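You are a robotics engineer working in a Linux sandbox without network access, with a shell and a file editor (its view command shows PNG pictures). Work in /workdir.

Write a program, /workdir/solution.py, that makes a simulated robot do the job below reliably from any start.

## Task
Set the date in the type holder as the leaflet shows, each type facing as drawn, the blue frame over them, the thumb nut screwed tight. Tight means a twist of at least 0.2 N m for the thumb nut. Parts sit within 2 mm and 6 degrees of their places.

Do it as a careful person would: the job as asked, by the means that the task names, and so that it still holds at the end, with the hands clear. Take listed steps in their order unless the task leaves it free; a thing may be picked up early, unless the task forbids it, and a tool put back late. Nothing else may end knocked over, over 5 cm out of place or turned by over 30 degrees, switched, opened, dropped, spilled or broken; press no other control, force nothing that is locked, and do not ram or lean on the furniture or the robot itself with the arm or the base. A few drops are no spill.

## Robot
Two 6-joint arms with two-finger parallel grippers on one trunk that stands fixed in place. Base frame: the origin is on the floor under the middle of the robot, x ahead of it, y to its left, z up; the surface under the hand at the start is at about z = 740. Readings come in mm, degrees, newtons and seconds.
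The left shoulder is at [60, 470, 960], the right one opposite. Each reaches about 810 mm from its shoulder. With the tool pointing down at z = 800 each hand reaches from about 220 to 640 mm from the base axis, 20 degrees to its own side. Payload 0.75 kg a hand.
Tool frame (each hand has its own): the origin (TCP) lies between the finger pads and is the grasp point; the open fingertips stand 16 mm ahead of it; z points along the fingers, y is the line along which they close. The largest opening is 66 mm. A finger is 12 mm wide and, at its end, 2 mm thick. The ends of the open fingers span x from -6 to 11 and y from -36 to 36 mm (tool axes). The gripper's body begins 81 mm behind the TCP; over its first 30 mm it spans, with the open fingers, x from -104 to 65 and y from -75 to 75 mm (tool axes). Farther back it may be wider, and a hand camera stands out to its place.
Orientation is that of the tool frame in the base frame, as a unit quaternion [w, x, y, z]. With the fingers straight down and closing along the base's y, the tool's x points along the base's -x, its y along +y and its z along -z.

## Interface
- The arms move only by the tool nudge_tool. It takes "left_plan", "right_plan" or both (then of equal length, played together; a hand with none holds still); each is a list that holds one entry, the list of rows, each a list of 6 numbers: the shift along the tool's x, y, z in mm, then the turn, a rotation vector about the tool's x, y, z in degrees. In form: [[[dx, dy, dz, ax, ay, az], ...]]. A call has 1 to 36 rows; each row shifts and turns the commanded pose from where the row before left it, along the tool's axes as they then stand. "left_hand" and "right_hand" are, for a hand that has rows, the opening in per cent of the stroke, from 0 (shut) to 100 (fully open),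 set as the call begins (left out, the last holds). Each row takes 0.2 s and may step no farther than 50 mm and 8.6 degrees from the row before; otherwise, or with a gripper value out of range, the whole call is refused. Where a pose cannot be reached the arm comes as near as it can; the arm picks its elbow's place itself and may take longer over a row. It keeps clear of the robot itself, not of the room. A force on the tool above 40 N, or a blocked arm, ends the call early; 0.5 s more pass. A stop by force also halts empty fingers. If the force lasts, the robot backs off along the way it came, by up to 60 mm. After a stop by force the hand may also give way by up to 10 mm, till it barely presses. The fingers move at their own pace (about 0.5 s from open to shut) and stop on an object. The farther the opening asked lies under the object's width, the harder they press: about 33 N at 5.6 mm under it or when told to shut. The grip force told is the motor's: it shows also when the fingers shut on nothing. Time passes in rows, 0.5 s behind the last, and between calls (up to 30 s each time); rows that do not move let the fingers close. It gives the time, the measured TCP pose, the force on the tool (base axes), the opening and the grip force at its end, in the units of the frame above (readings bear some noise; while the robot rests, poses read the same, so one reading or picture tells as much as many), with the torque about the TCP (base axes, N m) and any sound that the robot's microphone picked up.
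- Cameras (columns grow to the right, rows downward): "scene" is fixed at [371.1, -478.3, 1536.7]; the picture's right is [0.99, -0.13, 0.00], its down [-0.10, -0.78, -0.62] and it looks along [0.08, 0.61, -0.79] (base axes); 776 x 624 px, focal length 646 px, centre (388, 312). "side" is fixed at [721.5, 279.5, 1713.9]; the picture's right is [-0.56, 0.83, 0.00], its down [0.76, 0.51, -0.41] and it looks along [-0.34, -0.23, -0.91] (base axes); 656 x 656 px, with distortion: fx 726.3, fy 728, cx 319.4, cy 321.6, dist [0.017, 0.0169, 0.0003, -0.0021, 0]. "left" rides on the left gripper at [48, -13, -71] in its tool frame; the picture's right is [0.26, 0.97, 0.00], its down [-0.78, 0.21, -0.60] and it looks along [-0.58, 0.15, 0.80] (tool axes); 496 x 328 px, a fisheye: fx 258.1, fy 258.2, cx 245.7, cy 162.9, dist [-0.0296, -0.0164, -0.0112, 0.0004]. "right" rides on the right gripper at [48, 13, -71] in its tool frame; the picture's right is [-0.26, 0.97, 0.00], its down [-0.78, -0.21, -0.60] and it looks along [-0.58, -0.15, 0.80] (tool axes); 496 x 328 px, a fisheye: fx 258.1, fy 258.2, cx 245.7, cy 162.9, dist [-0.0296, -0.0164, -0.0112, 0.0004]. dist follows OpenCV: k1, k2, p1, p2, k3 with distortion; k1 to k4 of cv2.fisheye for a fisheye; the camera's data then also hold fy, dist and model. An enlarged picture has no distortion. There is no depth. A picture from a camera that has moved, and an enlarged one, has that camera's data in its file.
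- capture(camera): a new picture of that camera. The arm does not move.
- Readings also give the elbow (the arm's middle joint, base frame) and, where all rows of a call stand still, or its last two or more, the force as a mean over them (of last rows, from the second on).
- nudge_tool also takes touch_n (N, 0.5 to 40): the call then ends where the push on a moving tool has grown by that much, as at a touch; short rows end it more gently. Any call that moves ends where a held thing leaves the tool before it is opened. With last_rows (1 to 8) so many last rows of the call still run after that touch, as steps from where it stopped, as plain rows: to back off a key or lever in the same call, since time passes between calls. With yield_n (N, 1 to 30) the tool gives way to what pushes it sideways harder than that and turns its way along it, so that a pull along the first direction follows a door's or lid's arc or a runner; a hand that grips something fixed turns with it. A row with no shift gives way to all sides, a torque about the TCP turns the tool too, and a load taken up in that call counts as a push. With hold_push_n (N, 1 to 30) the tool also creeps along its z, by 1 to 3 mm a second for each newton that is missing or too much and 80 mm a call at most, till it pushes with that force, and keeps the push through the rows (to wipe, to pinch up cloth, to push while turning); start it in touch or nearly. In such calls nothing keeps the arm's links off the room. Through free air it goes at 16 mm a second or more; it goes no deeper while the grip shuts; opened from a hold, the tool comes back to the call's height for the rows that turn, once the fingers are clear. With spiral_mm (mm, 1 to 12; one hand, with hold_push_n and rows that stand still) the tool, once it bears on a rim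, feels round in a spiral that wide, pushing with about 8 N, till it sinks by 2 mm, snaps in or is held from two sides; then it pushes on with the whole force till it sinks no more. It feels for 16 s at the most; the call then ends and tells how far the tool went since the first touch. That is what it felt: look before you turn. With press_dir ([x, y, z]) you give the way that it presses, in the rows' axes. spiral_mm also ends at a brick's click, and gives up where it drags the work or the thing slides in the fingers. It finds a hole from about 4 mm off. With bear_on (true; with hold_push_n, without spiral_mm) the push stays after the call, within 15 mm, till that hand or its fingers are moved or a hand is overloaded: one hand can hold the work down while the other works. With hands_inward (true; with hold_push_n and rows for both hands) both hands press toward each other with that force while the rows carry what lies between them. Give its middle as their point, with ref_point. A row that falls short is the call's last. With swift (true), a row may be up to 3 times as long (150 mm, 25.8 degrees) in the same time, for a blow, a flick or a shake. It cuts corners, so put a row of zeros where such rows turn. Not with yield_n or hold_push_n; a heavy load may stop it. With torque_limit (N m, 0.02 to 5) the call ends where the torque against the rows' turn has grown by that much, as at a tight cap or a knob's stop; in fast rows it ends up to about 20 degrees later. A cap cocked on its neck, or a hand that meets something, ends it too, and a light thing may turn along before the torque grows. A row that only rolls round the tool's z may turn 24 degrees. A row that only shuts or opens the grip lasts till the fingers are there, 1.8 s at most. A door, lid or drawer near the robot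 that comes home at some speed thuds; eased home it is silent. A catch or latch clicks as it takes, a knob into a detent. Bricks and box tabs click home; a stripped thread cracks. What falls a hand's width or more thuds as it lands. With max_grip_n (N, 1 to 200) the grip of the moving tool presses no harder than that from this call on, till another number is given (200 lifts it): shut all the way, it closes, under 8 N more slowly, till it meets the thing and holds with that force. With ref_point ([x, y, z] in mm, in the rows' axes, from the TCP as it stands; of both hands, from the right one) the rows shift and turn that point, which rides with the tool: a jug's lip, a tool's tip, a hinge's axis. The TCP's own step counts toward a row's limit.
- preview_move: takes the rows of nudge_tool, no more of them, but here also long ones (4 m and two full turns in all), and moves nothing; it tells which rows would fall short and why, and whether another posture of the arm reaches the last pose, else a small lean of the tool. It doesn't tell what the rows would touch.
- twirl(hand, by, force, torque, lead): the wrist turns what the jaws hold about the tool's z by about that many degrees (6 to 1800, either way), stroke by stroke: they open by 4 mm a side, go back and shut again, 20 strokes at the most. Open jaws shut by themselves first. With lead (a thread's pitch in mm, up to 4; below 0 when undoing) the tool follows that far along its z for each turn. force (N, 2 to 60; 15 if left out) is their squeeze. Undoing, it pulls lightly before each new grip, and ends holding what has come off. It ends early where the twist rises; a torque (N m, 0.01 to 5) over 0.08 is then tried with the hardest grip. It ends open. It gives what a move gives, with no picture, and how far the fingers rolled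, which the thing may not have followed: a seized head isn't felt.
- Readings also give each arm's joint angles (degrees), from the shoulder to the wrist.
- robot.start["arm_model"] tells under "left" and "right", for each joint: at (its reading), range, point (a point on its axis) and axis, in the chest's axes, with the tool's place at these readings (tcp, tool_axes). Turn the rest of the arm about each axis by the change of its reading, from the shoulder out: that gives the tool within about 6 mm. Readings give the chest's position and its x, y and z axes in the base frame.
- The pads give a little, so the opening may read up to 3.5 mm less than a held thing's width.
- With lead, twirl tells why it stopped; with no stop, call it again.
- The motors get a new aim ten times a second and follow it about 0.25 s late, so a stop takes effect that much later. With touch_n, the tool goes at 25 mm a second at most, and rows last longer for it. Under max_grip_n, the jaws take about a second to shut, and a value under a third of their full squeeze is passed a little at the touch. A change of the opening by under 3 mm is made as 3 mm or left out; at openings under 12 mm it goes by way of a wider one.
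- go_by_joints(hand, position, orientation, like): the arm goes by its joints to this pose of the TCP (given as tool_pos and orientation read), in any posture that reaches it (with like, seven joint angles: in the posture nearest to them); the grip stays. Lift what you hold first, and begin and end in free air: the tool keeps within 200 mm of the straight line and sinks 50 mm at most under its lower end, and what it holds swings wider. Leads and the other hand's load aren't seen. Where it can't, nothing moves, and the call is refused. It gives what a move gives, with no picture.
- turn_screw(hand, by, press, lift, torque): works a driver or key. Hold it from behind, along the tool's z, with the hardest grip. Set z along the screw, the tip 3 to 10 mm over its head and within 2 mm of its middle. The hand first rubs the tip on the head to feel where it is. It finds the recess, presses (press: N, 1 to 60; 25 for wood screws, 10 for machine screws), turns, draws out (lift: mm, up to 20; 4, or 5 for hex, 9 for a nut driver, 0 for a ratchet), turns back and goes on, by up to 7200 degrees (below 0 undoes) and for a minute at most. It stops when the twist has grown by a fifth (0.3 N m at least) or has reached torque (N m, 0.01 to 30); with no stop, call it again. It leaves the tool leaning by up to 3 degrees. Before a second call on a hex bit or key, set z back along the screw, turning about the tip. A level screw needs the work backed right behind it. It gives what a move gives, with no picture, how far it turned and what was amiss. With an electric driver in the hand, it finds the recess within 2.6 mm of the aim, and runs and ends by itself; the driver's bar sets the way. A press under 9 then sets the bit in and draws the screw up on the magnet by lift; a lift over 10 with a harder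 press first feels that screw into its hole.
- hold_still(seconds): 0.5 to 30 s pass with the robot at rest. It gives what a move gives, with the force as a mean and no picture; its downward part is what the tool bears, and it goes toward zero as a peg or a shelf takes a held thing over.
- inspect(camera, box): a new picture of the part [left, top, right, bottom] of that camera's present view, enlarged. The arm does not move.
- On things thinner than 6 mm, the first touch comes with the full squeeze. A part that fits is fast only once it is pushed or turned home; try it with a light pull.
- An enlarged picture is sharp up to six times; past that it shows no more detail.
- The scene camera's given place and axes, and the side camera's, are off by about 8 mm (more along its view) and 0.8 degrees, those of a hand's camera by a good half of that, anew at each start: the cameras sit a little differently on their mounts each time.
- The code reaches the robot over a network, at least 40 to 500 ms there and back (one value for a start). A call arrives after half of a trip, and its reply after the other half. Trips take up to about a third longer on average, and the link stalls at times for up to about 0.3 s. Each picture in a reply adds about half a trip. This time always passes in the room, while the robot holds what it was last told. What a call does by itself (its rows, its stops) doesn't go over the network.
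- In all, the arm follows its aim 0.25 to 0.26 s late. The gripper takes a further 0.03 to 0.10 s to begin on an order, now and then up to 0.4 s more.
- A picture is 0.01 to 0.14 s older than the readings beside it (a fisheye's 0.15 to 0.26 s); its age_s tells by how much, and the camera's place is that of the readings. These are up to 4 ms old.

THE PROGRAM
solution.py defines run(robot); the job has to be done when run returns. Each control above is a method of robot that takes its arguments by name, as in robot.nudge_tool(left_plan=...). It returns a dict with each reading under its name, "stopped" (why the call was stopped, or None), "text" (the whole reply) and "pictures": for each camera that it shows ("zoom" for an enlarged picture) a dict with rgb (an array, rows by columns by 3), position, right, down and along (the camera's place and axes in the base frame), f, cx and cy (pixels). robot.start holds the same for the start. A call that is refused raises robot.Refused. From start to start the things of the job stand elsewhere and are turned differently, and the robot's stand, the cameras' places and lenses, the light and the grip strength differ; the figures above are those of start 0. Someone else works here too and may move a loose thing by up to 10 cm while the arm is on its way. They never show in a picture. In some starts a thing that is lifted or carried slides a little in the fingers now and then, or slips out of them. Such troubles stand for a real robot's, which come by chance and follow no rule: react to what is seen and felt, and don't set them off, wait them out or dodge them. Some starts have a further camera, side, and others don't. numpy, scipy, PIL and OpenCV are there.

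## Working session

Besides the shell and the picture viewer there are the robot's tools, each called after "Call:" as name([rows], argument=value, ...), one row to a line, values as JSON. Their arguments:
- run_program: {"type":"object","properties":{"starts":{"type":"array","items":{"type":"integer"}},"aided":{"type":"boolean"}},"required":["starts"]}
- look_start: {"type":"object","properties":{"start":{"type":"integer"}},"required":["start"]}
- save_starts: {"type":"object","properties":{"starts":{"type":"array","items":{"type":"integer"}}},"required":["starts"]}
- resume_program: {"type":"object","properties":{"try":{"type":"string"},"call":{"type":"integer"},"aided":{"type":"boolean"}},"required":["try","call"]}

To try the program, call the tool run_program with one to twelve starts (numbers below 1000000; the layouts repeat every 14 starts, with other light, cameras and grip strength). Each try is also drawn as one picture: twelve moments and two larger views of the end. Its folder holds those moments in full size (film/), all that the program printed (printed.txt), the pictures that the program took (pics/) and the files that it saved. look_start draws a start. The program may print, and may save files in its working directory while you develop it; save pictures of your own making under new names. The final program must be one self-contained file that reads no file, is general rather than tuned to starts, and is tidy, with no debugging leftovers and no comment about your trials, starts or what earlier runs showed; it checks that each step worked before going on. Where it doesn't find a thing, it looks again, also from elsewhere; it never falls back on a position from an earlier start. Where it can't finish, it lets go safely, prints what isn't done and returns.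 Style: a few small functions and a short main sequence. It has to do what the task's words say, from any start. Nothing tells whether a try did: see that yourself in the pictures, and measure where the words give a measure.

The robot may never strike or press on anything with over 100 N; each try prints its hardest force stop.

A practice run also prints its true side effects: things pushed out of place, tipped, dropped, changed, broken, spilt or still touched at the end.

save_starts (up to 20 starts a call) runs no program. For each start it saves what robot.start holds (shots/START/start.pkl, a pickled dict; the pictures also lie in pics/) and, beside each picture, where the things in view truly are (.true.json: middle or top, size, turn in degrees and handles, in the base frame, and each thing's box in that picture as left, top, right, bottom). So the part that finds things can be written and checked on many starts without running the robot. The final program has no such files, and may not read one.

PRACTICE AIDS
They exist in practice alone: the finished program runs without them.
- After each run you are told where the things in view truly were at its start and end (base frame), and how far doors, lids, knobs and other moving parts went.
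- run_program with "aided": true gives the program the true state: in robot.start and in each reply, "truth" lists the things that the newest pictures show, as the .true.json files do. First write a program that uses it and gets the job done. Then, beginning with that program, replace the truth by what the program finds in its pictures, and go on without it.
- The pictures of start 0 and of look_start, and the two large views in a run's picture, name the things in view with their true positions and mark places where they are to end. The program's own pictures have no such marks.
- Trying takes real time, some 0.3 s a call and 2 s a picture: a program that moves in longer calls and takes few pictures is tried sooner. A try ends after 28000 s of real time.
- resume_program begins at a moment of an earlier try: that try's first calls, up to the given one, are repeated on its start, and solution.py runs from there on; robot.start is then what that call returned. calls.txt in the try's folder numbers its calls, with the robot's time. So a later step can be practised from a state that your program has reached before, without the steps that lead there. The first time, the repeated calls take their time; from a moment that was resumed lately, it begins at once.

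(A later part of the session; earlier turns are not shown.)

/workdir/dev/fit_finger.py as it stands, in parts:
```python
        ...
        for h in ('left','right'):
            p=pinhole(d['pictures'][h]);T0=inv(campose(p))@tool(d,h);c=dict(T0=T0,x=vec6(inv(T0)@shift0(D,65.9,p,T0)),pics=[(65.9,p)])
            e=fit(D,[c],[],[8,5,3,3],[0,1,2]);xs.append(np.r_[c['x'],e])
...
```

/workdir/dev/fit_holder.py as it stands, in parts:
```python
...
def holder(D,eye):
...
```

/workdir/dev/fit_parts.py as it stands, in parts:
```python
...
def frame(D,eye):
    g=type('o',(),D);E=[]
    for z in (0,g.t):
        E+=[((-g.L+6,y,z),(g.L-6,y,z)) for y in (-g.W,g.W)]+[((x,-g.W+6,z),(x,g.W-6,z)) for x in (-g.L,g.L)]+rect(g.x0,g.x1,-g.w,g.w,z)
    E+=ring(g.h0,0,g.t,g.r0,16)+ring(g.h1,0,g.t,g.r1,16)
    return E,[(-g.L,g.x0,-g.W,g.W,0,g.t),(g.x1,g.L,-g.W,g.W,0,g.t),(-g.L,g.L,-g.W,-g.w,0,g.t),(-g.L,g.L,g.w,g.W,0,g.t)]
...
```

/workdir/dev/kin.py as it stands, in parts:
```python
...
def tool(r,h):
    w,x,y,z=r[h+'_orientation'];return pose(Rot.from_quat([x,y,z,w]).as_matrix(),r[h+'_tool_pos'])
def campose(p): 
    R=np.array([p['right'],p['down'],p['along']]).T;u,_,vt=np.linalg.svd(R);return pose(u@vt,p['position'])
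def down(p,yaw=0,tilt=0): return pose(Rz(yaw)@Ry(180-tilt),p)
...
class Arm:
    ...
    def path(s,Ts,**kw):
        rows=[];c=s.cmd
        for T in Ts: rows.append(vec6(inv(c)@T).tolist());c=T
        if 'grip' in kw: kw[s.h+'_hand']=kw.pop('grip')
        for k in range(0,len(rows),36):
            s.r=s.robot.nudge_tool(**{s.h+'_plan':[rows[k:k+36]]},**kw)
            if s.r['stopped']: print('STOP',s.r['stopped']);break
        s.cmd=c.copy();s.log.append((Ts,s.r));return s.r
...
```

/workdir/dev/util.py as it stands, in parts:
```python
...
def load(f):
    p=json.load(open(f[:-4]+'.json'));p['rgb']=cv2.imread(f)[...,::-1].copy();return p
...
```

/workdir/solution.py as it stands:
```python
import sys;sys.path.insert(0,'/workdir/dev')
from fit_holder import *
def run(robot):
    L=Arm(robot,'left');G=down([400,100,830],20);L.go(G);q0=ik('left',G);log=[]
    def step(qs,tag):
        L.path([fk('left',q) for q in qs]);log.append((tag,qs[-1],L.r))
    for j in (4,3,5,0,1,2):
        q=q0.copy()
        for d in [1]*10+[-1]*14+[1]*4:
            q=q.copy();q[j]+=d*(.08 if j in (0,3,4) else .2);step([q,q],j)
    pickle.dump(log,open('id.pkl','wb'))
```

```bash
cd /workdir
cat > dev/p1_geom.py <<'E'
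"""Sets the date 27.12 K in the type holder, lays the blue frame over it and tightens the thumb nut.

Lengths are in mm and angles in degrees; poses are 4 x 4 matrices in the base frame. The fixed cameras
find the parts roughly. Each grasp and each fit is steered by the hand's camera, which matches the
parts' edges to the shapes below. Parts that lie badly or far away are first set down in a better place.
"""
import itertools

import cv2
import numpy as np
from scipy.spatial import ConvexHull
from scipy.spatial.transform import Rotation

TABLE = 740.0
UP = np.array([0.0, 0.0, 1.0])
# The leaflet's types in the order of its steps: the glyph and its pocket's place along the holder.
DATE = (("2", 44.5), ("7", 26.0), ("1", -1.05), ("2", -19.6), ("K", -44.6))
POCKET_FLOOR, POCKET_RIM, FRAME_SEAT, NUT_SEAT, STUD_TOP, STUD_X = 11.8, 21.0, 24.5, 29.5, 41.3, 88.0


class Failed(Exception):
    """A step did not work; the message says which."""


# ---------------------------------------------------------------- poses

def turn(x=0.0, y=0.0, z=0.0):
    T = np.eye(4)
    T[:3, :3] = Rotation.from_rotvec([x, y, z], degrees=True).as_matrix()
    return T


def shift(x=0.0, y=0.0, z=0.0):
    T = np.eye(4)
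    T[:3, 3] = x, y, z
    return T


def as_pose(v):
    return shift(*v[:3]) @ turn(*v[3:])


def as_vector(T):
    return np.r_[T[:3, 3], Rotation.from_matrix(T[:3, :3]).as_rotvec(degrees=True)]


def carry(T, points):
    """Points (n x 3) moved by a pose, or by each of many poses."""
    return np.asarray(points, float) @ np.swapaxes(T[..., :3, :3], -1, -2) + T[..., None, :3, 3]


def placed(T, point):
    """The pose T with its origin put at a point."""
    return shift(*(point - T[:3, 3])) @ T


def swing(a, b):
    """The shortest turn that takes direction a to direction b."""
    axis = np.cross(a, b)
    return turn(*unit(axis) * np.degrees(np.arctan2(norm(axis), np.dot(a, b))))


def apart(A, B):
    """The distance and the angle between two poses."""
    v = as_vector(inv(A) @ B)
    return norm(v[:3]), norm(v[3:])


def norm(v):
    return np.linalg.norm(v, axis=-1)


def unit(v):
    return v / (norm(v)[..., None] + 1e-12)


inv = np.linalg.inv


# ---------------------------------------------------------------- shapes of the things

def line(*points):
    return list(zip(points, points[1:]))


def rectangle(x0, x1, y0, y1, z):
    return line((x0, y0, z), (x1, y0, z), (x1, y1, z), (x0, y1, z), (x0, y0, z))


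def box_edges(x0, x1, y0, y1, z0, z1):
    posts = [((x, y, z0), (x, y, z1)) for x in (x0, x1) for y in (y0, y1)]
    return rectangle(x0, x1, y0, y1, z0) + rectangle(x0, x1, y0, y1, z1) + posts


def box(x0, x1, y0, y1, z0, z1):
    return np.array(list(itertools.product((x0, x1), (y0, y1), (z0, z1))), float)


def arc(x, y, radius, start=0, end=360, steps=16):
    angles = np.radians(np.linspace(start, end, steps + 1))
    return list(zip(x + radius * np.cos(angles), y + radius * np.sin(angles)))


def ring(x, z, radius, steps=16):
    return [(u, v, z) for u, v in arc(x, 0, radius, steps=steps)]


def along(edges, spacing):
    """Points along straight edges, and the edges' directions there."""
    points, ways = [], []
    for a, b in np.array(edges, float):
        n = max(1, round(norm(b - a) / spacing))
        points += [a + (b - a) * (k + 0.5) / n for k in range(n)]
        ways += [unit(b - a)] * n
    return np.array(points), np.array(ways)


class Shape:
    """Edges that show in pictures, round rods whose outline shows, and convex solids that hide both."""

    def __init__(self, edges, solids, spacing, rods=(), twins=(np.eye(4),)):
        self.points, self.ways = along(edges, spacing)
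        self.spacing, self.rods, self.twins = spacing, rods, twins
        self.solids = [np.array(s, float) for s in solids]
        self.faces = [np.unique(ConvexHull(s).equations.round(5), axis=0) for s in self.solids]
        self.corners = np.vstack(self.solids)
        self.low, self.high = self.corners.min(0), self.corners.max(0)
        self.middle, self.radius = (self.low + self.high) / 2, norm(self.high - self.low) / 2

    def hides(self, points, eye):
        hidden = np.zeros(len(points), bool)
        for faces in self.faces:
            start = points @ faces[:, :3].T + faces[:, 3] + 0.25
            slope = (eye - points) @ faces[:, :3].T + 1e-9
            enter = np.where(slope < 0, -start / slope, 0).max(1)
            leave = np.where(slope > 0, -start / slope, 1).min(1)
            hidden |= np.maximum(enter, 0) < np.minimum(leave, 1)
        return hidden

    def seen_from(self, eye):
        """Points on the edges that show from a place, and the edges' directions there."""
        points, ways = self.points, self.ways
        for a, b, radius in self.rods:
            a, b = np.array(a, float), np.array(b, float)
            side = unit(np.cross(b - a, eye - a)) * radius
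            p, w = along([(a + side, b + side), (a - side, b - side)], self.spacing)
            points, ways = np.vstack([points, p]), np.vstack([ways, w])
        shown = ~self.hides(points, eye)
        return points[shown], ways[shown]


def holder_shape():
    """The handle points along -x and the front, with the label, faces -y."""
    dot = (10.3, 14.55, -8.9, -4.2, 20.9, 40.6)
    edges = box_edges(*dot) + box_edges(-104, 104, -24.1, 24.1, 0, 24.5)[8:] + rectangle(-104, 104, -24.1, 24.1, 0)
    solids = [box(*dot), box(-104, 104, -24.1, 24.1, 0, POCKET_FLOOR), box(-169, -112, -7, 7, 5, 20)]
    for s in (1, -1):
        edges += rectangle(72.4 * s, 104 * s, -24.1, 24.1, 24.5)
        edges += [((-72.4, y * s, 21), (72.4, y * s, 21)) for y in (16, 24.1)]
        solids += [box(72.4 * s, 104 * s, -24.1, 24.1, 0, 24.5), box(-72.4, 72.4, 16 * s, 24.1 * s, 0, 21)]
    for x0, x1 in ((-71, -54.4), (-34.85, -29.35), (8.7, 16.2), (54.3, 71)):
        edges += rectangle(x0, x1, -14.55, 14.55, 20.9)
        solids.append(box(x0, x1, -14.55, 14.55, 0, 20.9))
    edges += line(*ring(STUD_X, STUD_TOP, 3.1, 10)) + line(*ring(-STUD_X, 36.2, 2.1, 8))
    solids += [box(85.5, 90.5, -2.5, 2.5, 24, 41), box(-90.5, -85.5, -2.5, 2.5, 24, 35)]
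    rods = [((STUD_X, 0, 26), (STUD_X, 0, 39), 4), ((-STUD_X, 0, 26), (-STUD_X, 0, 32), 4),
            ((-120, 0, 12.7), (-160, 0, 12.7), 10.55)]
    return Shape(edges, solids, 2.5, rods)


def type_shape():
    foot, head = (-8, 8, -14, 14, 0, 12.7), (-7.85, 7.85, -9.95, 9.95, 12.7, 28.9)
    return Shape(box_edges(*foot) + box_edges(*head)[4:], [box(*foot), box(*head[:4], 12, 28.9)], 1.5,
                 twins=(np.eye(4), turn(z=180)))


def frame_shape():
    edges = []
    for z, s in itertools.product((0, 5), (1, -1)):
        edges += [((-98, 21 * s, z), (98, 21 * s, z)), ((104 * s, -15, z), (104 * s, 15, z)),
                  ((-55, 11.1 * s, z), (55, 11.1 * s, z)), ((55 * s, -11.1, z), (55 * s, 11.1, z))]
    edges += line(*ring(STUD_X, 5, 4.6, 12)) + line(*ring(-STUD_X, 5, 4.6, 12))
    solids = [b for s in (1, -1) for b in (box(55 * s, 104 * s, -21, 21, 0, 5), box(-104, 104, 11.1 * s, 21 * s, 0, 5))]
    over = shift(z=5) @ turn(x=180)
    return Shape(edges, solids, 2.5, twins=(np.eye(4), turn(z=180), over, over @ turn(z=180)))


def nut_shape():
    edges = [e for z in (0, 12) for radius, steps in ((13.3, 36), (4, 16)) for e in line(*ring(0, z, radius, steps))]
    twins = [turn(z=z) @ T for z in range(0, 360, 30) for T in (np.eye(4), shift(z=12) @ turn(x=180))]
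    return Shape(edges, [ring(0, 0, 13.3) + ring(0, 12, 13.3)], 1.5, [((0, 0, 2), (0, 0, 10), 13.7)], twins)


def finger_shape(gap):
    """Both fingers in the tool's frame, with the edges of their outline as the hand's camera sees it."""
    edges, solids = [], []
    for s in (1, -1):
        def at(x, y, z):
            return x, s * (gap / 2 + y), z
        edges += line(at(-16.9, 3.86, -24), at(-3, 0, 16), at(6.95, 0, 16)) + line(at(6.95, 1.76, 16), at(13.05, 15.05, -14))
        solids.append([at(-3, 0, 16), at(6.95, 0, 16), at(-3, 1.76, 16), at(6.95, 1.76, 16),
                       at(-23, 5.5, -42), at(30, 5.5, -42), at(-13, 27.5, -42), at(18.8, 27.5, -42)])
    return Shape(edges, solids, 1.0)


HOLDER, TYPE, FRAME, NUT = holder_shape(), type_shape(), frame_shape(), nut_shape()

# The middle lines of the mirrored glyphs on a type's face.
GLYPHS = {
    "1": [[(3, 4), (-0.8, 7), (-0.8, -7)]],
    "2": [arc(0, 3.3, 4, 10, 215) + [(4.1, -7.1), (-4.1, -7.1)]],
    "3": [arc(0, 3.6, 3.5, 30, 270) + arc(0, -3.3, 3.8, 90, 325)],
    "5": [[(-4, 7.1), (3.3, 7.1)] + arc(0.3, -2.8, 4.3, 40, 320)],
    "7": [[(4, 7.1), (-4.4, 7.1), (1, -6.9)]],
    "K": [[(3.9, 7), (3.9, -7.1)], [(3.9, -1.6), (-4.4, 6.8)], [(0.8, 1), (-4.4, -7.1)]],
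}


class Thing:
    def __init__(self, shape, pose, glyph=None):
        self.shape, self.pose, self.glyph = shape, pose, glyph

    @property
    def middle(self):
        return carry(self.pose, [self.shape.middle])[0]

    def hides(self, points, eye):
        back = inv(self.pose)
        return self.shape.hides(carry(back, points), carry(back, [eye])[0])


E
cat > dev/p2_vision.py <<'E'
# ---------------------------------------------------------------- pictures

class Picture:
    """A picture with its camera's pose (x to the right, y down, z along the view)."""

    def __init__(self, data, pose=None):
        self.rgb, self.f = data["rgb"], float(data["f"])
        self.focal = np.array([self.f, data.get("fy", self.f)])
        self.centre = np.array([data["cx"], data["cy"]]) - 0.5
        self.size = np.array(self.rgb.shape[1::-1])
        self.fisheye, self.dist = data.get("model") == "fisheye", np.array(data.get("dist", np.zeros(5)), float)
        if pose is None:
            axes = Rotation.from_matrix(np.array([data["right"], data["down"], data["along"]]).T)
            pose = as_pose(np.r_[data["position"], axes.as_rotvec(degrees=True)])
        self.pose = pose
        self.tone = cv2.GaussianBlur(np.sqrt(self.rgb.astype(np.float32) * 255), (0, 0), 0.8)

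    @property
    def eye(self):
        return self.pose[:3, 3]

    def pixels(self, points):
        X = (points - self.eye) @ self.pose[:3, :3]
        side, k = norm(X[..., :2]) + 1e-9, self.dist
        if self.fisheye:
            a = np.minimum(np.arctan2(side, X[..., 2]), 1.3)
            r = a * (1 + k[0] * a ** 2 + k[1] * a ** 4 + k[2] * a ** 6 + k[3] * a ** 8)
        else:
            r = np.minimum(side / np.maximum(X[..., 2], 1e-3), 5)
            r = r * (1 + k[0] * np.minimum(r, 1) ** 2 + k[1] * np.minimum(r, 1) ** 4)
        return X[..., :2] * (r / side)[..., None] * self.focal + self.centre

    def ray(self, pixel):
        way = unit(np.r_[(pixel - self.centre) / self.focal, 1])
        for _ in range(30):
            miss = (pixel - self.pixels(self.eye + self.pose[:3, :3] @ way)) / self.focal
            way = unit(way + np.r_[miss, 0] * 0.8)
        return self.pose[:3, :3] @ way

    def on_level(self, pixel, z):
        ray = self.ray(pixel)
        return self.eye + ray * (z - self.eye[2]) / min(ray[2], -1e-3)

    def shows(self, pixels, border=4):
        return ((pixels > border) & (pixels < self.size - border - 1)).all(-1)

    def scale(self, point):
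        """Pixels for each mm at a point."""
        return self.f / norm(point - self.eye)


def sample(image, pixels):
    """The image's values at an array (rows x columns x 2) of pixels."""
    pixels = pixels.astype(np.float32)
    return cv2.remap(image, pixels[..., 0], pixels[..., 1], cv2.INTER_CUBIC, borderMode=cv2.BORDER_REPLICATE)


def outline(picture, shape, pose, blockers=()):
    """The shape's edge points that should show in the picture, their pixels and the edges' normals there."""
    points, ways = shape.seen_from(carry(inv(pose), [picture.eye])[0])
    world = carry(pose, points)
    pixels = picture.pixels(world)
    tangent = picture.pixels(world + 0.1 * ways @ pose[:3, :3].T) - pixels
    keep = picture.shows(pixels) & (norm(tangent) > 0.015 * picture.scale(world))
    for thing in blockers:
        keep[keep] = ~thing.hides(world[keep], picture.eye)
    return points[keep], pixels[keep], unit(tangent[keep])[:, ::-1] * [-1, 1]


def nearest_edges(picture, pixels, normals, reach):
    """How far along each normal the picture has a clear edge (nan for none)."""
    step = max(0.5, reach / 16)
    offsets = np.arange(-reach - step, reach + 1.5 * step, step)
    lines = pixels[:, None] + offsets[:, None] * normals[:, None]
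    profile = sum(sample(picture.tone, lines + k * normals[:, None, ::-1] * [-1, 1]) for k in (-1.5, 0, 1.5)) / 3
    slope = norm(profile[:, 2:] - profile[:, :-2]) / (2 * step)
    before, peak, after, offsets = slope[:, :-2], slope[:, 1:-1], slope[:, 2:], offsets[2:-2]
    merit = np.sqrt(peak) * np.exp(-1.5 * (offsets / reach) ** 2) * ((peak >= before) & (peak > after) & (peak > 2.5))
    best = np.arange(len(pixels)), merit.argmax(1)
    fine = (before - after)[best] / (2 * np.minimum((before - 2 * peak + after)[best], -1e-6))
    return np.where(merit[best] > 0, offsets[best[1]] + step * np.clip(fine, -1, 1), np.nan)


def fit_edges(pictures, shape, pose, blockers=(), reach=8.0, trust=(30, 30, 30, 10, 10, 10)):
    """Moves the shape till its edges lie on those of the pictures, searching that many pixels wide at first.

    trust tells how far the given pose may be off. Returns the pose and the share of the edges that were found.
    """
    first, found = pose, 0.0
    for width in np.r_[np.geomspace(reach, 2.5, 6), 2.0, 2.0]:
        rows, misses, count = [], [], 0
        for picture in pictures:
            points, pixels, normals = outline(picture, shape, pose, blockers)
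            if len(points) < 5:
                continue
            miss = nearest_edges(picture, pixels, normals, width)
            moved = picture.pixels(carry(pose @ NUDGES, points)) - pixels
            rows.append((moved * normals).sum(2).T[np.isfinite(miss)] / 0.01)
            misses.append(miss[np.isfinite(miss)])
            count += len(points)
        if count < 20:
            return first, 0.0
        J, miss = np.vstack(rows), np.concatenate(misses)
        stiff, step = 1 / np.square(trust), np.zeros(6)
        for _ in range(6):
            weight = 1 / (1 + ((miss - J @ step) / (0.25 * width)) ** 2)
            step = np.linalg.solve((J.T * weight) @ J + np.diag(stiff),
                                   (J.T * weight) @ miss - stiff * as_vector(inv(first) @ pose))
        pose, found = pose @ as_pose(step), np.sum(np.abs(miss - J @ step) < 1.3) / count
    return pose, found


NUDGES = np.array([as_pose(v) for v in 0.01 * np.eye(6)])


def edge_maps(picture, shrink, pad):
    """For each of eight directions, where the shrunken picture has an edge across it."""
    small = cv2.resize(picture.tone, None, fx=1 / shrink, fy=1 / shrink, interpolation=cv2.INTER_AREA)
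    gx, gy = cv2.Sobel(small, -1, 1, 0) / 8, cv2.Sobel(small, -1, 0, 1) / 8
    maps = []
    for a in np.arange(8) * np.pi / 8:
        across, slant = norm(gx * np.cos(a) + gy * np.sin(a)), norm(gy * np.cos(a) - gx * np.sin(a))
        edge = np.clip(across - 2 * slant, 0, 8).astype(np.float32)
        maps.append(np.pad(cv2.GaussianBlur(edge, (0, 0), 1.2) - cv2.GaussianBlur(edge, (0, 0), 6), pad))
    return np.array(maps)


def slide_onto_edges(picture, shape, poses, span, blockers=(), keep=3):
    """Slides each pose up to span mm across the view; returns those that then match the picture's edges best."""
    middle = carry(poses[0], [shape.middle])[0]
    shrink = float(np.clip(picture.scale(middle) * 0.6, 1, 8))
    n = int(span * picture.scale(middle) / shrink) + 1
    maps, ranked = edge_maps(picture, shrink, n), []
    for pose in poses:
        points, pixels, normals = (a[::2] for a in outline(picture, shape, pose, blockers))
        if len(points) < 10:
            continue
        bins = np.round(np.arctan2(normals[:, 1], normals[:, 0]) * 8 / np.pi).astype(int) % 8
        cells = np.minimum(((pixels + 0.5) / shrink).astype(int), np.array(maps.shape[:0:-1]) - 2 * n - 1)
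        score = sum(maps[k, v:v + 2 * n + 1, u:u + 2 * n + 1] for k, (u, v) in zip(bins, cells))
        v, u = np.unravel_index(score.argmax(), score.shape)
        ranked.append((score[v, u] / np.sqrt(len(points)), pose, points, pixels + shrink * np.array([u - n, v - n])))
    ranked.sort(key=lambda entry: -entry[0])
    return [pose_for_pixels(picture, *entry[1:]) for entry in ranked[:keep]], shrink


def pose_for_pixels(picture, pose, points, pixels):
    """The pose near the given one that puts the points at those pixels."""
    for _ in range(3):
        now = picture.pixels(carry(pose, points))
        J = (picture.pixels(carry(pose @ NUDGES, points)) - now).reshape(6, -1).T / 0.01
        pose = pose @ as_pose(np.linalg.solve(J.T @ J + np.diag([0.01] * 3 + [5.0] * 3), J.T @ (pixels - now).ravel()))
    return pose


def locate(picture, shape, pose, span, blockers=()):
    """Finds a shape within about span mm and a few degrees of a pose; returns as fit_edges does."""
    middle = carry(pose, [shape.middle])[0]
    depths, twists = np.arange(-0.7, 0.71, 0.35) * span, np.arange(-6, 7, 2) if shape.radius > 50 else (0,)
    poses = [shift(*unit(middle - picture.eye) * d) @ placed(turn(z=a) @ pose, pose[:3, 3]) for d in depths for a in twists]
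    starts, shrink = slide_onto_edges(picture, shape, poses, span, blockers)
    fits = [fit_edges([picture], shape, start, blockers, 3 * shrink + 2) for start in starts]
    return max(fits, key=lambda fit: fit[1], default=(pose, 0.0))


def glyph_template(strokes):
    image = np.zeros((76, 56), np.float32)
    cv2.polylines(image, [np.round(np.array(s) * 4 + [27.5, 37.5]).astype(np.int32) for s in strokes], False, 1.0, 10)
    return cv2.GaussianBlur(image, (0, 0), 1.5)


TEMPLATES = {glyph: glyph_template(strokes) for glyph, strokes in GLYPHS.items()}


def read_glyph(picture, pose, blockers=()):
    """The glyph on a type (None if it can't be read), and its pose turned so that the glyph stands along +y."""
    x, y = np.meshgrid((np.arange(56) - 27.5) / 4, (np.arange(76) - 37.5) / 4)
    face = carry(pose, np.c_[x.ravel(), y.ravel(), np.full(x.size, 29.8)])
    pixels = picture.pixels(face)
    if unit(picture.eye - face.mean(0)) @ pose[:3, 2] < 0.3 or not picture.shows(pixels, 0).all():
        return None, pose
    shown = np.ones(x.size, bool)
    for thing in blockers:
        shown &= ~thing.hides(face, picture.eye)
    if shown.mean() < 0.7:
        return None, pose
    dark = -sample(picture.tone[..., 0], pixels.reshape(76, 56, 2)).ravel()[shown]
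    matches = sorted(((np.corrcoef(dark, template.ravel()[::way][shown])[0, 1], glyph, way)
                      for glyph, template in TEMPLATES.items() for way in (1, -1)), reverse=True)
    match, glyph, way = matches[0]
    if not match > max(0.6, matches[1][0] + 0.06):
        return None, pose
    return glyph, pose @ turn(z=90 - 90 * way)


E
cat > dev/p3_arm.py <<'E'
# ---------------------------------------------------------------- the arms

SHOULDER = {"left": np.array([60.0, 470.0, 960.0]), "right": np.array([60.0, -470.0, 960.0])}
UPPER_ARM, ARM_BEND, FOREARM, HAND = 305.9, 11.31, 300.0, 199.8
JOINT_LOW, JOINT_HIGH = np.array([-170, -100, 22, -165, 14, -168]), np.array([170, 68, 170, 165, 120, 168])
STICTION = np.array([0.25, 0.55, 0.35, 0.12, 0.12, 0.35])  # how far a motor's aim must lead before its joint moves
STROKE, TIP = 66.0, 16.0


def tool_pose(side, q):
    """The tool's pose for six joint angles: swivel, shoulder, elbow, roll, pitch, roll."""
    upper = shift(*SHOULDER[side]) @ turn(z=q[0]) @ turn(y=q[1] + ARM_BEND) @ shift(z=UPPER_ARM)
    fore = upper @ turn(y=q[2] - ARM_BEND) @ shift(z=FOREARM)
    return fore @ turn(z=q[3]) @ turn(y=q[4]) @ turn(z=q[5]) @ shift(z=HAND)


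def joints(side, T):
    """The joint angles for one tool pose or many. A pose too far away gives the stretched arm."""
    x, y, z = np.moveaxis(T[..., :3, 3] - HAND * T[..., :3, 2] - SHOULDER[side], -1, 0)
    d = np.clip(np.sqrt(x * x + y * y + z * z), 20, UPPER_ARM + FOREARM - 0.01)
    swivel = np.arctan2(y, x)
    upper = np.arctan2(np.hypot(x, y), z) - np.arccos((UPPER_ARM ** 2 + d * d - FOREARM ** 2) / (2 * UPPER_ARM * d))
    elbow = np.arccos((d * d - UPPER_ARM ** 2 - FOREARM ** 2) / (2 * UPPER_ARM * FOREARM))
    fore = Rotation.from_euler("ZY", np.stack([swivel, upper + elbow], -1).reshape(-1, 2)).as_matrix()
    M = np.swapaxes(fore, 1, 2).reshape(*x.shape, 3, 3) @ T[..., :3, :3]
    wrist = (np.arctan2(M[..., 1, 2], M[..., 0, 2]), np.arccos(np.clip(M[..., 2, 2], -1, 1)),
             np.arctan2(M[..., 2, 1], -M[..., 2, 0]))
    return np.degrees(np.stack([swivel, upper, elbow, *wrist], -1)) + [0, -ARM_BEND, ARM_BEND, 0, 0, 0]


def leeway(side, T):
    """By how many degrees the joints keep inside their working range at these poses (below 0: out of reach)."""
    q = joints(side, T)
    return np.minimum(q - JOINT_LOW, JOINT_HIGH - q).min(-1)


class Arm:
    """One arm with its hand and camera. It moves by the readings and corrects their tilt by what it sees."""

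    def __init__(self, robot, side):
        self.robot, self.side, self.reply = robot, side, robot.start
        self.level = np.eye(4)  # turns the tool's orientation as read into the true one
        self.drift = np.zeros(6)  # how far the joints come to rest off their aim, beyond the usual sag
        self.aim = None  # the commanded pose, while it is known
        self.wide = Picture(robot.start["pictures"][side])
        self.mount = self.given_mount = inv(self.reading) @ self.wide.pose
        self.calibrated = False

    @property
    def reading(self):
        w, x, y, z = self.reply[self.side + "_orientation"]
        return as_pose(np.r_[self.reply[self.side + "_tool_pos"], Rotation.from_quat([x, y, z, w]).as_rotvec(degrees=True)])

    @property
    def pose(self):
        return placed(self.level @ self.reading, self.reading[:3, 3])

    @property
    def q(self):
        return joints(self.side, self.reading)

    @property
    def gap(self):
        return self.reply[self.side + "_finger_gap"]

    @property
    def fingers(self):
        return Thing(finger_shape(self.gap), self.pose)

    def joints_for(self, pose):
        q = joints(self.side, placed(inv(self.level) @ pose, pose[:3, 3]))
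        return np.clip(q, JOINT_LOW - [4, 3, 8, 8, 8, 6], JOINT_HIGH + [4, 2.5, 6, 8, 5, 6])

    def sag(self, q):
        reach = np.sin(np.radians([q[1] + ARM_BEND, q[1] + q[2]]))
        return self.drift + [0, 0.75 * reach[0] + 0.55 * reach[1], 0.52 * reach[1], 0, 0, 0]

    def command(self, path, **options):
        """Sends the motors' aim through a list of joint angles."""
        poses = [self.aim] + [tool_pose(self.side, q) for q in path]
        rows = []
        for a, b in zip(poses, poses[1:]):
            step = as_vector(inv(a) @ b)
            n = int(max(norm(step[:3]) / 45, norm(step[3:]) / 8)) + 1
            rows += [as_vector(inv(as_pose(step * k / n)) @ as_pose(step * (k + 1) / n)).tolist() for k in range(n)]
        for k in range(0, len(rows), 36):
            self.reply = self.robot.nudge_tool(**{self.side + "_plan": [rows[k:k + 36]]}, **options)
            if self.reply["stopped"]:
                self.lose_aim()
                raise Failed(f"the {self.side} arm was stopped: {self.reply['stopped']}")
        self.aim = poses[-1]

    def lose_aim(self):
        self.aim, self.aim_known = tool_pose(self.side, self.q - self.sag(self.q)), False

    def regain_aim(self):
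        """Makes the commanded pose a known one again; the hand must be in free air."""
        q = self.q - self.sag(self.q)
        self.aim = tool_pose(self.side, q)
        x, y, z, w = Rotation.from_matrix(self.aim[:3, :3]).as_quat().tolist()
        like = np.insert(q * ([-1, 1, 1, -1, 1, -1] if self.side == "left" else 1), 2, 0).tolist()
        self.reply = self.robot.go_by_joints(hand=self.side, position=self.aim[:3, 3].tolist(), orientation=[w, x, y, z], like=like)
        self.aim_known = True

    def follow(self, path, learn=True, **options):
        """Brings the joints themselves through a list of angles, leading each by its sag and its stiction."""
        steps = np.diff([self.q] + path, axis=0)
        moving = np.abs(steps.sum(0)) > 0.04
        lead = np.where(moving, np.sign(steps[len(steps) // 2:].sum(0)) * STICTION, 0)
        self.command([q + lead - self.sag(q) for q in path], **options)
        if learn:
            self.drift = np.clip(self.drift + 0.4 * np.clip(self.q - path[-1], -0.6, 0.6) * moving, -1.5, 1.5)

    def sweep(self, q, **options):
        """Moves through free air by the joints, starting and ending gently."""
        start, far = self.q, apart(self.reading, tool_pose(self.side, q))[0]
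        n = int(max(far / 25, np.abs(q - start).max() / 6)) + 2
        self.follow([start + (q - start) * (1 - np.cos(np.pi * (k + 1) / n)) / 2 for k in range(n)], **options)

    def glide(self, pose, pace=8.0, **options):
        """Moves on a straight line."""
        start = self.pose
        step = as_vector(inv(start) @ pose)
        n = int(max(norm(step[:3]) / pace, norm(step[3:]) / 4)) + 1
        self.follow([self.joints_for(start @ as_pose(step * (k + 1) / n)) for k in range(n)], **options)

    def settle(self, pose, within, point=(0, 0, TIP), tries=7):
        """Moves to a pose till a point of the tool is that near its place. The wrist alone does the last bit."""
        for _ in range(tries):
            now = self.pose
            miss = carry(pose, [point])[0] - carry(now, [point])[0]
            if norm(miss[:2]) < within and abs(miss[2]) < within + 0.7 and apart(now, pose)[1] < 0.7 + within:
                return True
            wrist = carry(now, [(0, 0, -HAND)])[0]
            aimed = swing(pose[:3, :3] @ np.add(point, (0, 0, HAND)), carry(pose, [point])[0] - wrist) @ pose
            aimed = placed(aimed, wrist) @ shift(z=HAND)
            short = carry(aimed, [point])[0] - carry(pose, [point])[0]
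            if apart(aimed, pose)[1] < 0.6 and norm(short[:2]) < within / 2 and abs(short[2]) < within + 0.7:
                self.follow([self.joints_for(aimed)])
            else:
                self.glide(pose)
        return False

    def grip(self, gap):
        """Opens or shuts the fingers where the hand is."""
        self.reply = self.robot.nudge_tool(**{self.side + "_plan": [[[0.0] * 6] * 5],
                                              self.side + "_hand": float(np.clip(100 * gap / STROKE, 0, 100))})

    def look(self, point=None, radius=None):
        """The hand camera's whole view, or that within a radius of a point, enlarged."""
        self.wide.pose = self.pose @ self.mount
        if point is None:
            return Picture(self.robot.capture(camera=self.side)["pictures"][self.side], self.wide.pose)
        return enlarge(self.robot, self.side, self.wide, point, radius)

    def calibrate(self):
        """Finds how the camera sits on its mount from the open fingertips in its picture."""
        self.mount, open_fingers = self.given_mount, finger_shape(self.gap)
        open_fingers.faces = []
        picture = self.look(carry(self.pose, [(0, 0, 8)])[0], 48)
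        poses = [shift(*picture.pose[:3, 2] * d) @ self.pose for d in range(-15, 16, 3)]
        starts, shrink = slide_onto_edges(picture, open_fingers, poses, 16)
        starts = [placed(self.pose, carry(start, [(0, 0, TIP)])[0]) @ shift(z=-TIP) for start in starts]
        seen, found = max((fit_edges([picture], open_fingers, start, (), 3 * shrink + 2, (30, 30, 30, 0.1, 0.1, 0.1))
                           for start in starts), key=lambda fit: fit[1], default=(None, 0))
        if found > 0.7:
            self.mount, self.calibrated = inv(seen) @ picture.pose, True
        return found

    def level_by(self, pose):
        """Corrects the tool's tilt by a thing that rests flat; returns the thing's pose, corrected alike."""
        axes = np.vstack([pose[:3, :3].T, -pose[:3, :3].T])
        up = axes[axes[:, 2].argmax()]
        level = swing(inv(self.level)[:3, :3] @ up, UP)
        if norm(as_vector(level)[3:]) > 9:
            return pose
        seen = inv(self.pose) @ pose
        self.level = level
        return self.pose @ seen


def enlarge(robot, camera, wide, point, radius):
    """An enlarged picture of what a camera shows within a radius of a point."""
    half = np.clip(radius * wide.scale(point), wide.size[0] / 14, wide.size[1] / 2 - 1)
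    middle = np.clip(wide.pixels(point), half, wide.size - half)
    corners = np.r_[middle - half, middle + half].round().astype(int).tolist()
    return Picture(robot.inspect(camera=camera, box=corners)["pictures"]["zoom"], wide.pose)


E
cat > dev/build.py <<'E'
import glob
open('/workdir/dev/main.py','w').write(''.join(open(f).read() for f in sorted(glob.glob('/workdir/dev/p[0-9]_*.py'))).rstrip()+'\n')
E
cd dev; python3 build.py; cat > t3.py <<'E'
from main import *
import pickle,time
np.set_printoptions(precision=2,suppress=True,linewidth=200)
q=np.array([-40,30,70,20,60,100.]);print(joints('left',tool_pose('left',q)))
o=pickle.load(open('../runs/006_start0/out.pkl','rb'))
for i,(t,h,p) in enumerate(o):
    if t['name']=='finger': continue
    sh=TYPE if t['name'].endswith(' type') else NUT if 'nut' in t['name'] else FRAME
    W=shift(*t['centre'][:2],t['foot_top_z'][0])@turn(z=t['yaw']);P=Picture(p);t0=time.time()
    T,f=locate(P,sh,W,25);g=read_glyph(P,T)[0] if sh is TYPE else ''
    print(i,t['name'][:12],h,round(f,2),as_vector(inv(W)@T).round(1),g,round(time.time()-t0,2))
E
python3 t3.py
```

```text
[-40.  30.  70.  20.  60. 100.]
0 figure one t scene 0.98 [ 4.2  9.9  2.8  0.6 -0.9  0.3] 1 0.09
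1 figure one t side 0.93 [12.5  6.6 11.   0.2 -1.2  0.2] 1 0.07
2 letter kay t scene 0.98 [-1.6 -7.8 -4.  -0.4  0.8 -0.1] K 0.06
3 letter kay t side 0.94 [-16.   -5.1  -1.4  -0.9   0.8  -0.4] K 0.06
4 figure two t scene 0.91 [-8.6  4.7 -2.8  1.4  0.3  0.4] 2 0.06
5 figure two t side 0.97 [-2.3 16.1  5.2  2.8 -0.2  0.3] 2 0.06
6 figure seven scene 0.95 [ 0.1 -7.8 -5.5 -0.7  0.5  0.1] 7 0.06
7 figure seven side 0.99 [-12.2  -7.4   0.3  -0.7   0.7  -0.4] 7 0.06
8 figure two t scene 0.7 [ 7.8  4.2 -4.3  1.1 -1.6  0.2] 2 0.06
9 figure two t side 0.97 [14.5 -3.2 10.4 -0.7 -0.9 -0.5] 2 0.06
10 blue clamp f scene 1.0 [13.9  1.7  1.5 -0.1 -1.1  0.3]  0.24
11 blue clamp f side 1.0 [12.6 -0.9  8.4 -0.5 -1.2  0.4]  0.2
12 thumb nut scene 0.65 [17.3 -2.1 13.7 -0.5 -7.7 -3.2]  0.05
13 thumb nut side 0.69 [ 9.5 -0.  21.6 -2.5 -2.4 -5.4]  0.05
14 figure five  scene 0.99 [ 6.1  6.6 -2.3  0.3 -0.9  0. ] 5 0.1
15 figure five  side 0.99 [16.6 -2.   1.3 -0.7 -1.  -0.4] 5 0.07
16 figure three scene 0.96 [ 6.8  7.2 -1.   0.3 -1.  -0. ] 3 0.08
17 figure three side 0.98 [17.6 -1.4  1.9 -0.4 -1.   0.1] 3 0.09
26 figure one t right 0.96 [-11.5   6.5  -3.2   2.5  -0.9   3.1] 1 0.08
27 figure one t right 0.97 [-8.1 -0.9 -5.3  1.  -1.   3.2] 1 0.08
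28 figure one t right 0.84 [ 0.9 11.3 -0.9  2.5 -1.9  2.2] 1 0.08
29 letter kay t right 0.89 [11.6  0.9 -2.2 -2.1 -0.3  3.4] K 0.08
30 letter kay t right 0.97 [ 7.3  3.7 -4.4 -0.8  0.4  3.4] K 0.09
31 letter kay t right 0.99 [  4.8 -10.9  -1.1  -2.6   0.7   2. ] K 0.08
32 figure two t right 0.94 [-7.6 -9.3 -3.   1.   2.7  3.7] 2 0.06
33 figure two t right 0.94 [-2.1 -6.9 -5.   0.9  1.   3. ] 2 0.07
34 figure two t right 0.98 [-10.2   2.8  -1.6   1.4   2.4   2.3] 2 0.06
35 figure seven left 0.87 [-6.  -9.2  4.  -1.8  1.9 -0.6] 7 0.06
36 figure seven left 0.96 [-3.5 -6.6  0.8 -1.   1.3  1. ] 7 0.08
37 figure seven left 0.93 [-10.7  -6.   -2.8  -3.4   3.2  -0.5] 7 0.08
38 figure two t right 0.96 [-2.7  8.2 -6.6  0.8 -1.3  3.4] 2 0.12
39 figure two t right 0.98 [-1.7  6.7 -7.  -0.2 -2.1  3.7] 2 0.09
40 figure two t right 0.87 [ 6.7  5.6 -7.3  0.3 -0.9  2. ] 2 0.08
41 blue clamp f left 0.9 [ 7.   6.   2.9  1.3 -1.   1.9]  0.36
42 blue clamp f left 0.88 [ 4.1  3.9 -0.8  2.8 -0.3  2.1]  0.22
43 blue clamp f left 0.99 [ 7.8  0.1 -2.4  1.7 -1.   0.7]  0.22
44 thumb nut left 0.62 [  8.    3.2   7.5  -0.9  -0.9 -12.8]  0.04
45 figure five  right 0.96 [-10.3   6.9  -2.9   2.3  -0.7   3.6] 5 0.04
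46 figure five  right 0.98 [-8.8  0.5 -5.5  0.4 -0.9  3.5] 5 0.04
47 figure five  right 0.94 [ 2.9 13.  -2.9  3.2 -1.8  2.4] 5 0.05
48 figure three right 0.97 [-8.2  8.5 -2.2  2.2 -1.3  2.8] 3 0.06
49 figure three right 0.99 [-8.3  1.1 -4.2  0.5 -0.9  3.5] 3 0.06
50 figure three right 0.96 [ 4.3 10.1 -1.9  1.6 -2.   2.4] 3 0.06
```

```bash
cd /workdir; ls dev runs; wc -l dev/*.py
```

```text
dev:
__pycache__
build.py
fD.pkl
fit_finger.py
fit_holder.py
fit_parts.py
hv.pkl
hv2.pkl
id0.pkl
id22.pkl
kin.py
main.py
p1_geom.py
p2_vision.py
p3_arm.py
t1.py
t2.py
t3.py
tv.pkl
util.py
vis.py

runs:
002_start5
003_start0
004_start0
005_start0
006_start0
007_start0
007_start22
007_start6
008_start0
008_start22
009_start22
    2 dev/build.py
   66 dev/fit_finger.py
   34 dev/fit_holder.py
   41 dev/fit_parts.py
   57 dev/kin.py
  613 dev/main.py
  231 dev/p1_geom.py
  195 dev/p2_vision.py
  189 dev/p3_arm.py
   12 dev/t1.py
   23 dev/t2.py
   11 dev/t3.py
   10 dev/util.py
  103 dev/vis.py
 1587 total
```

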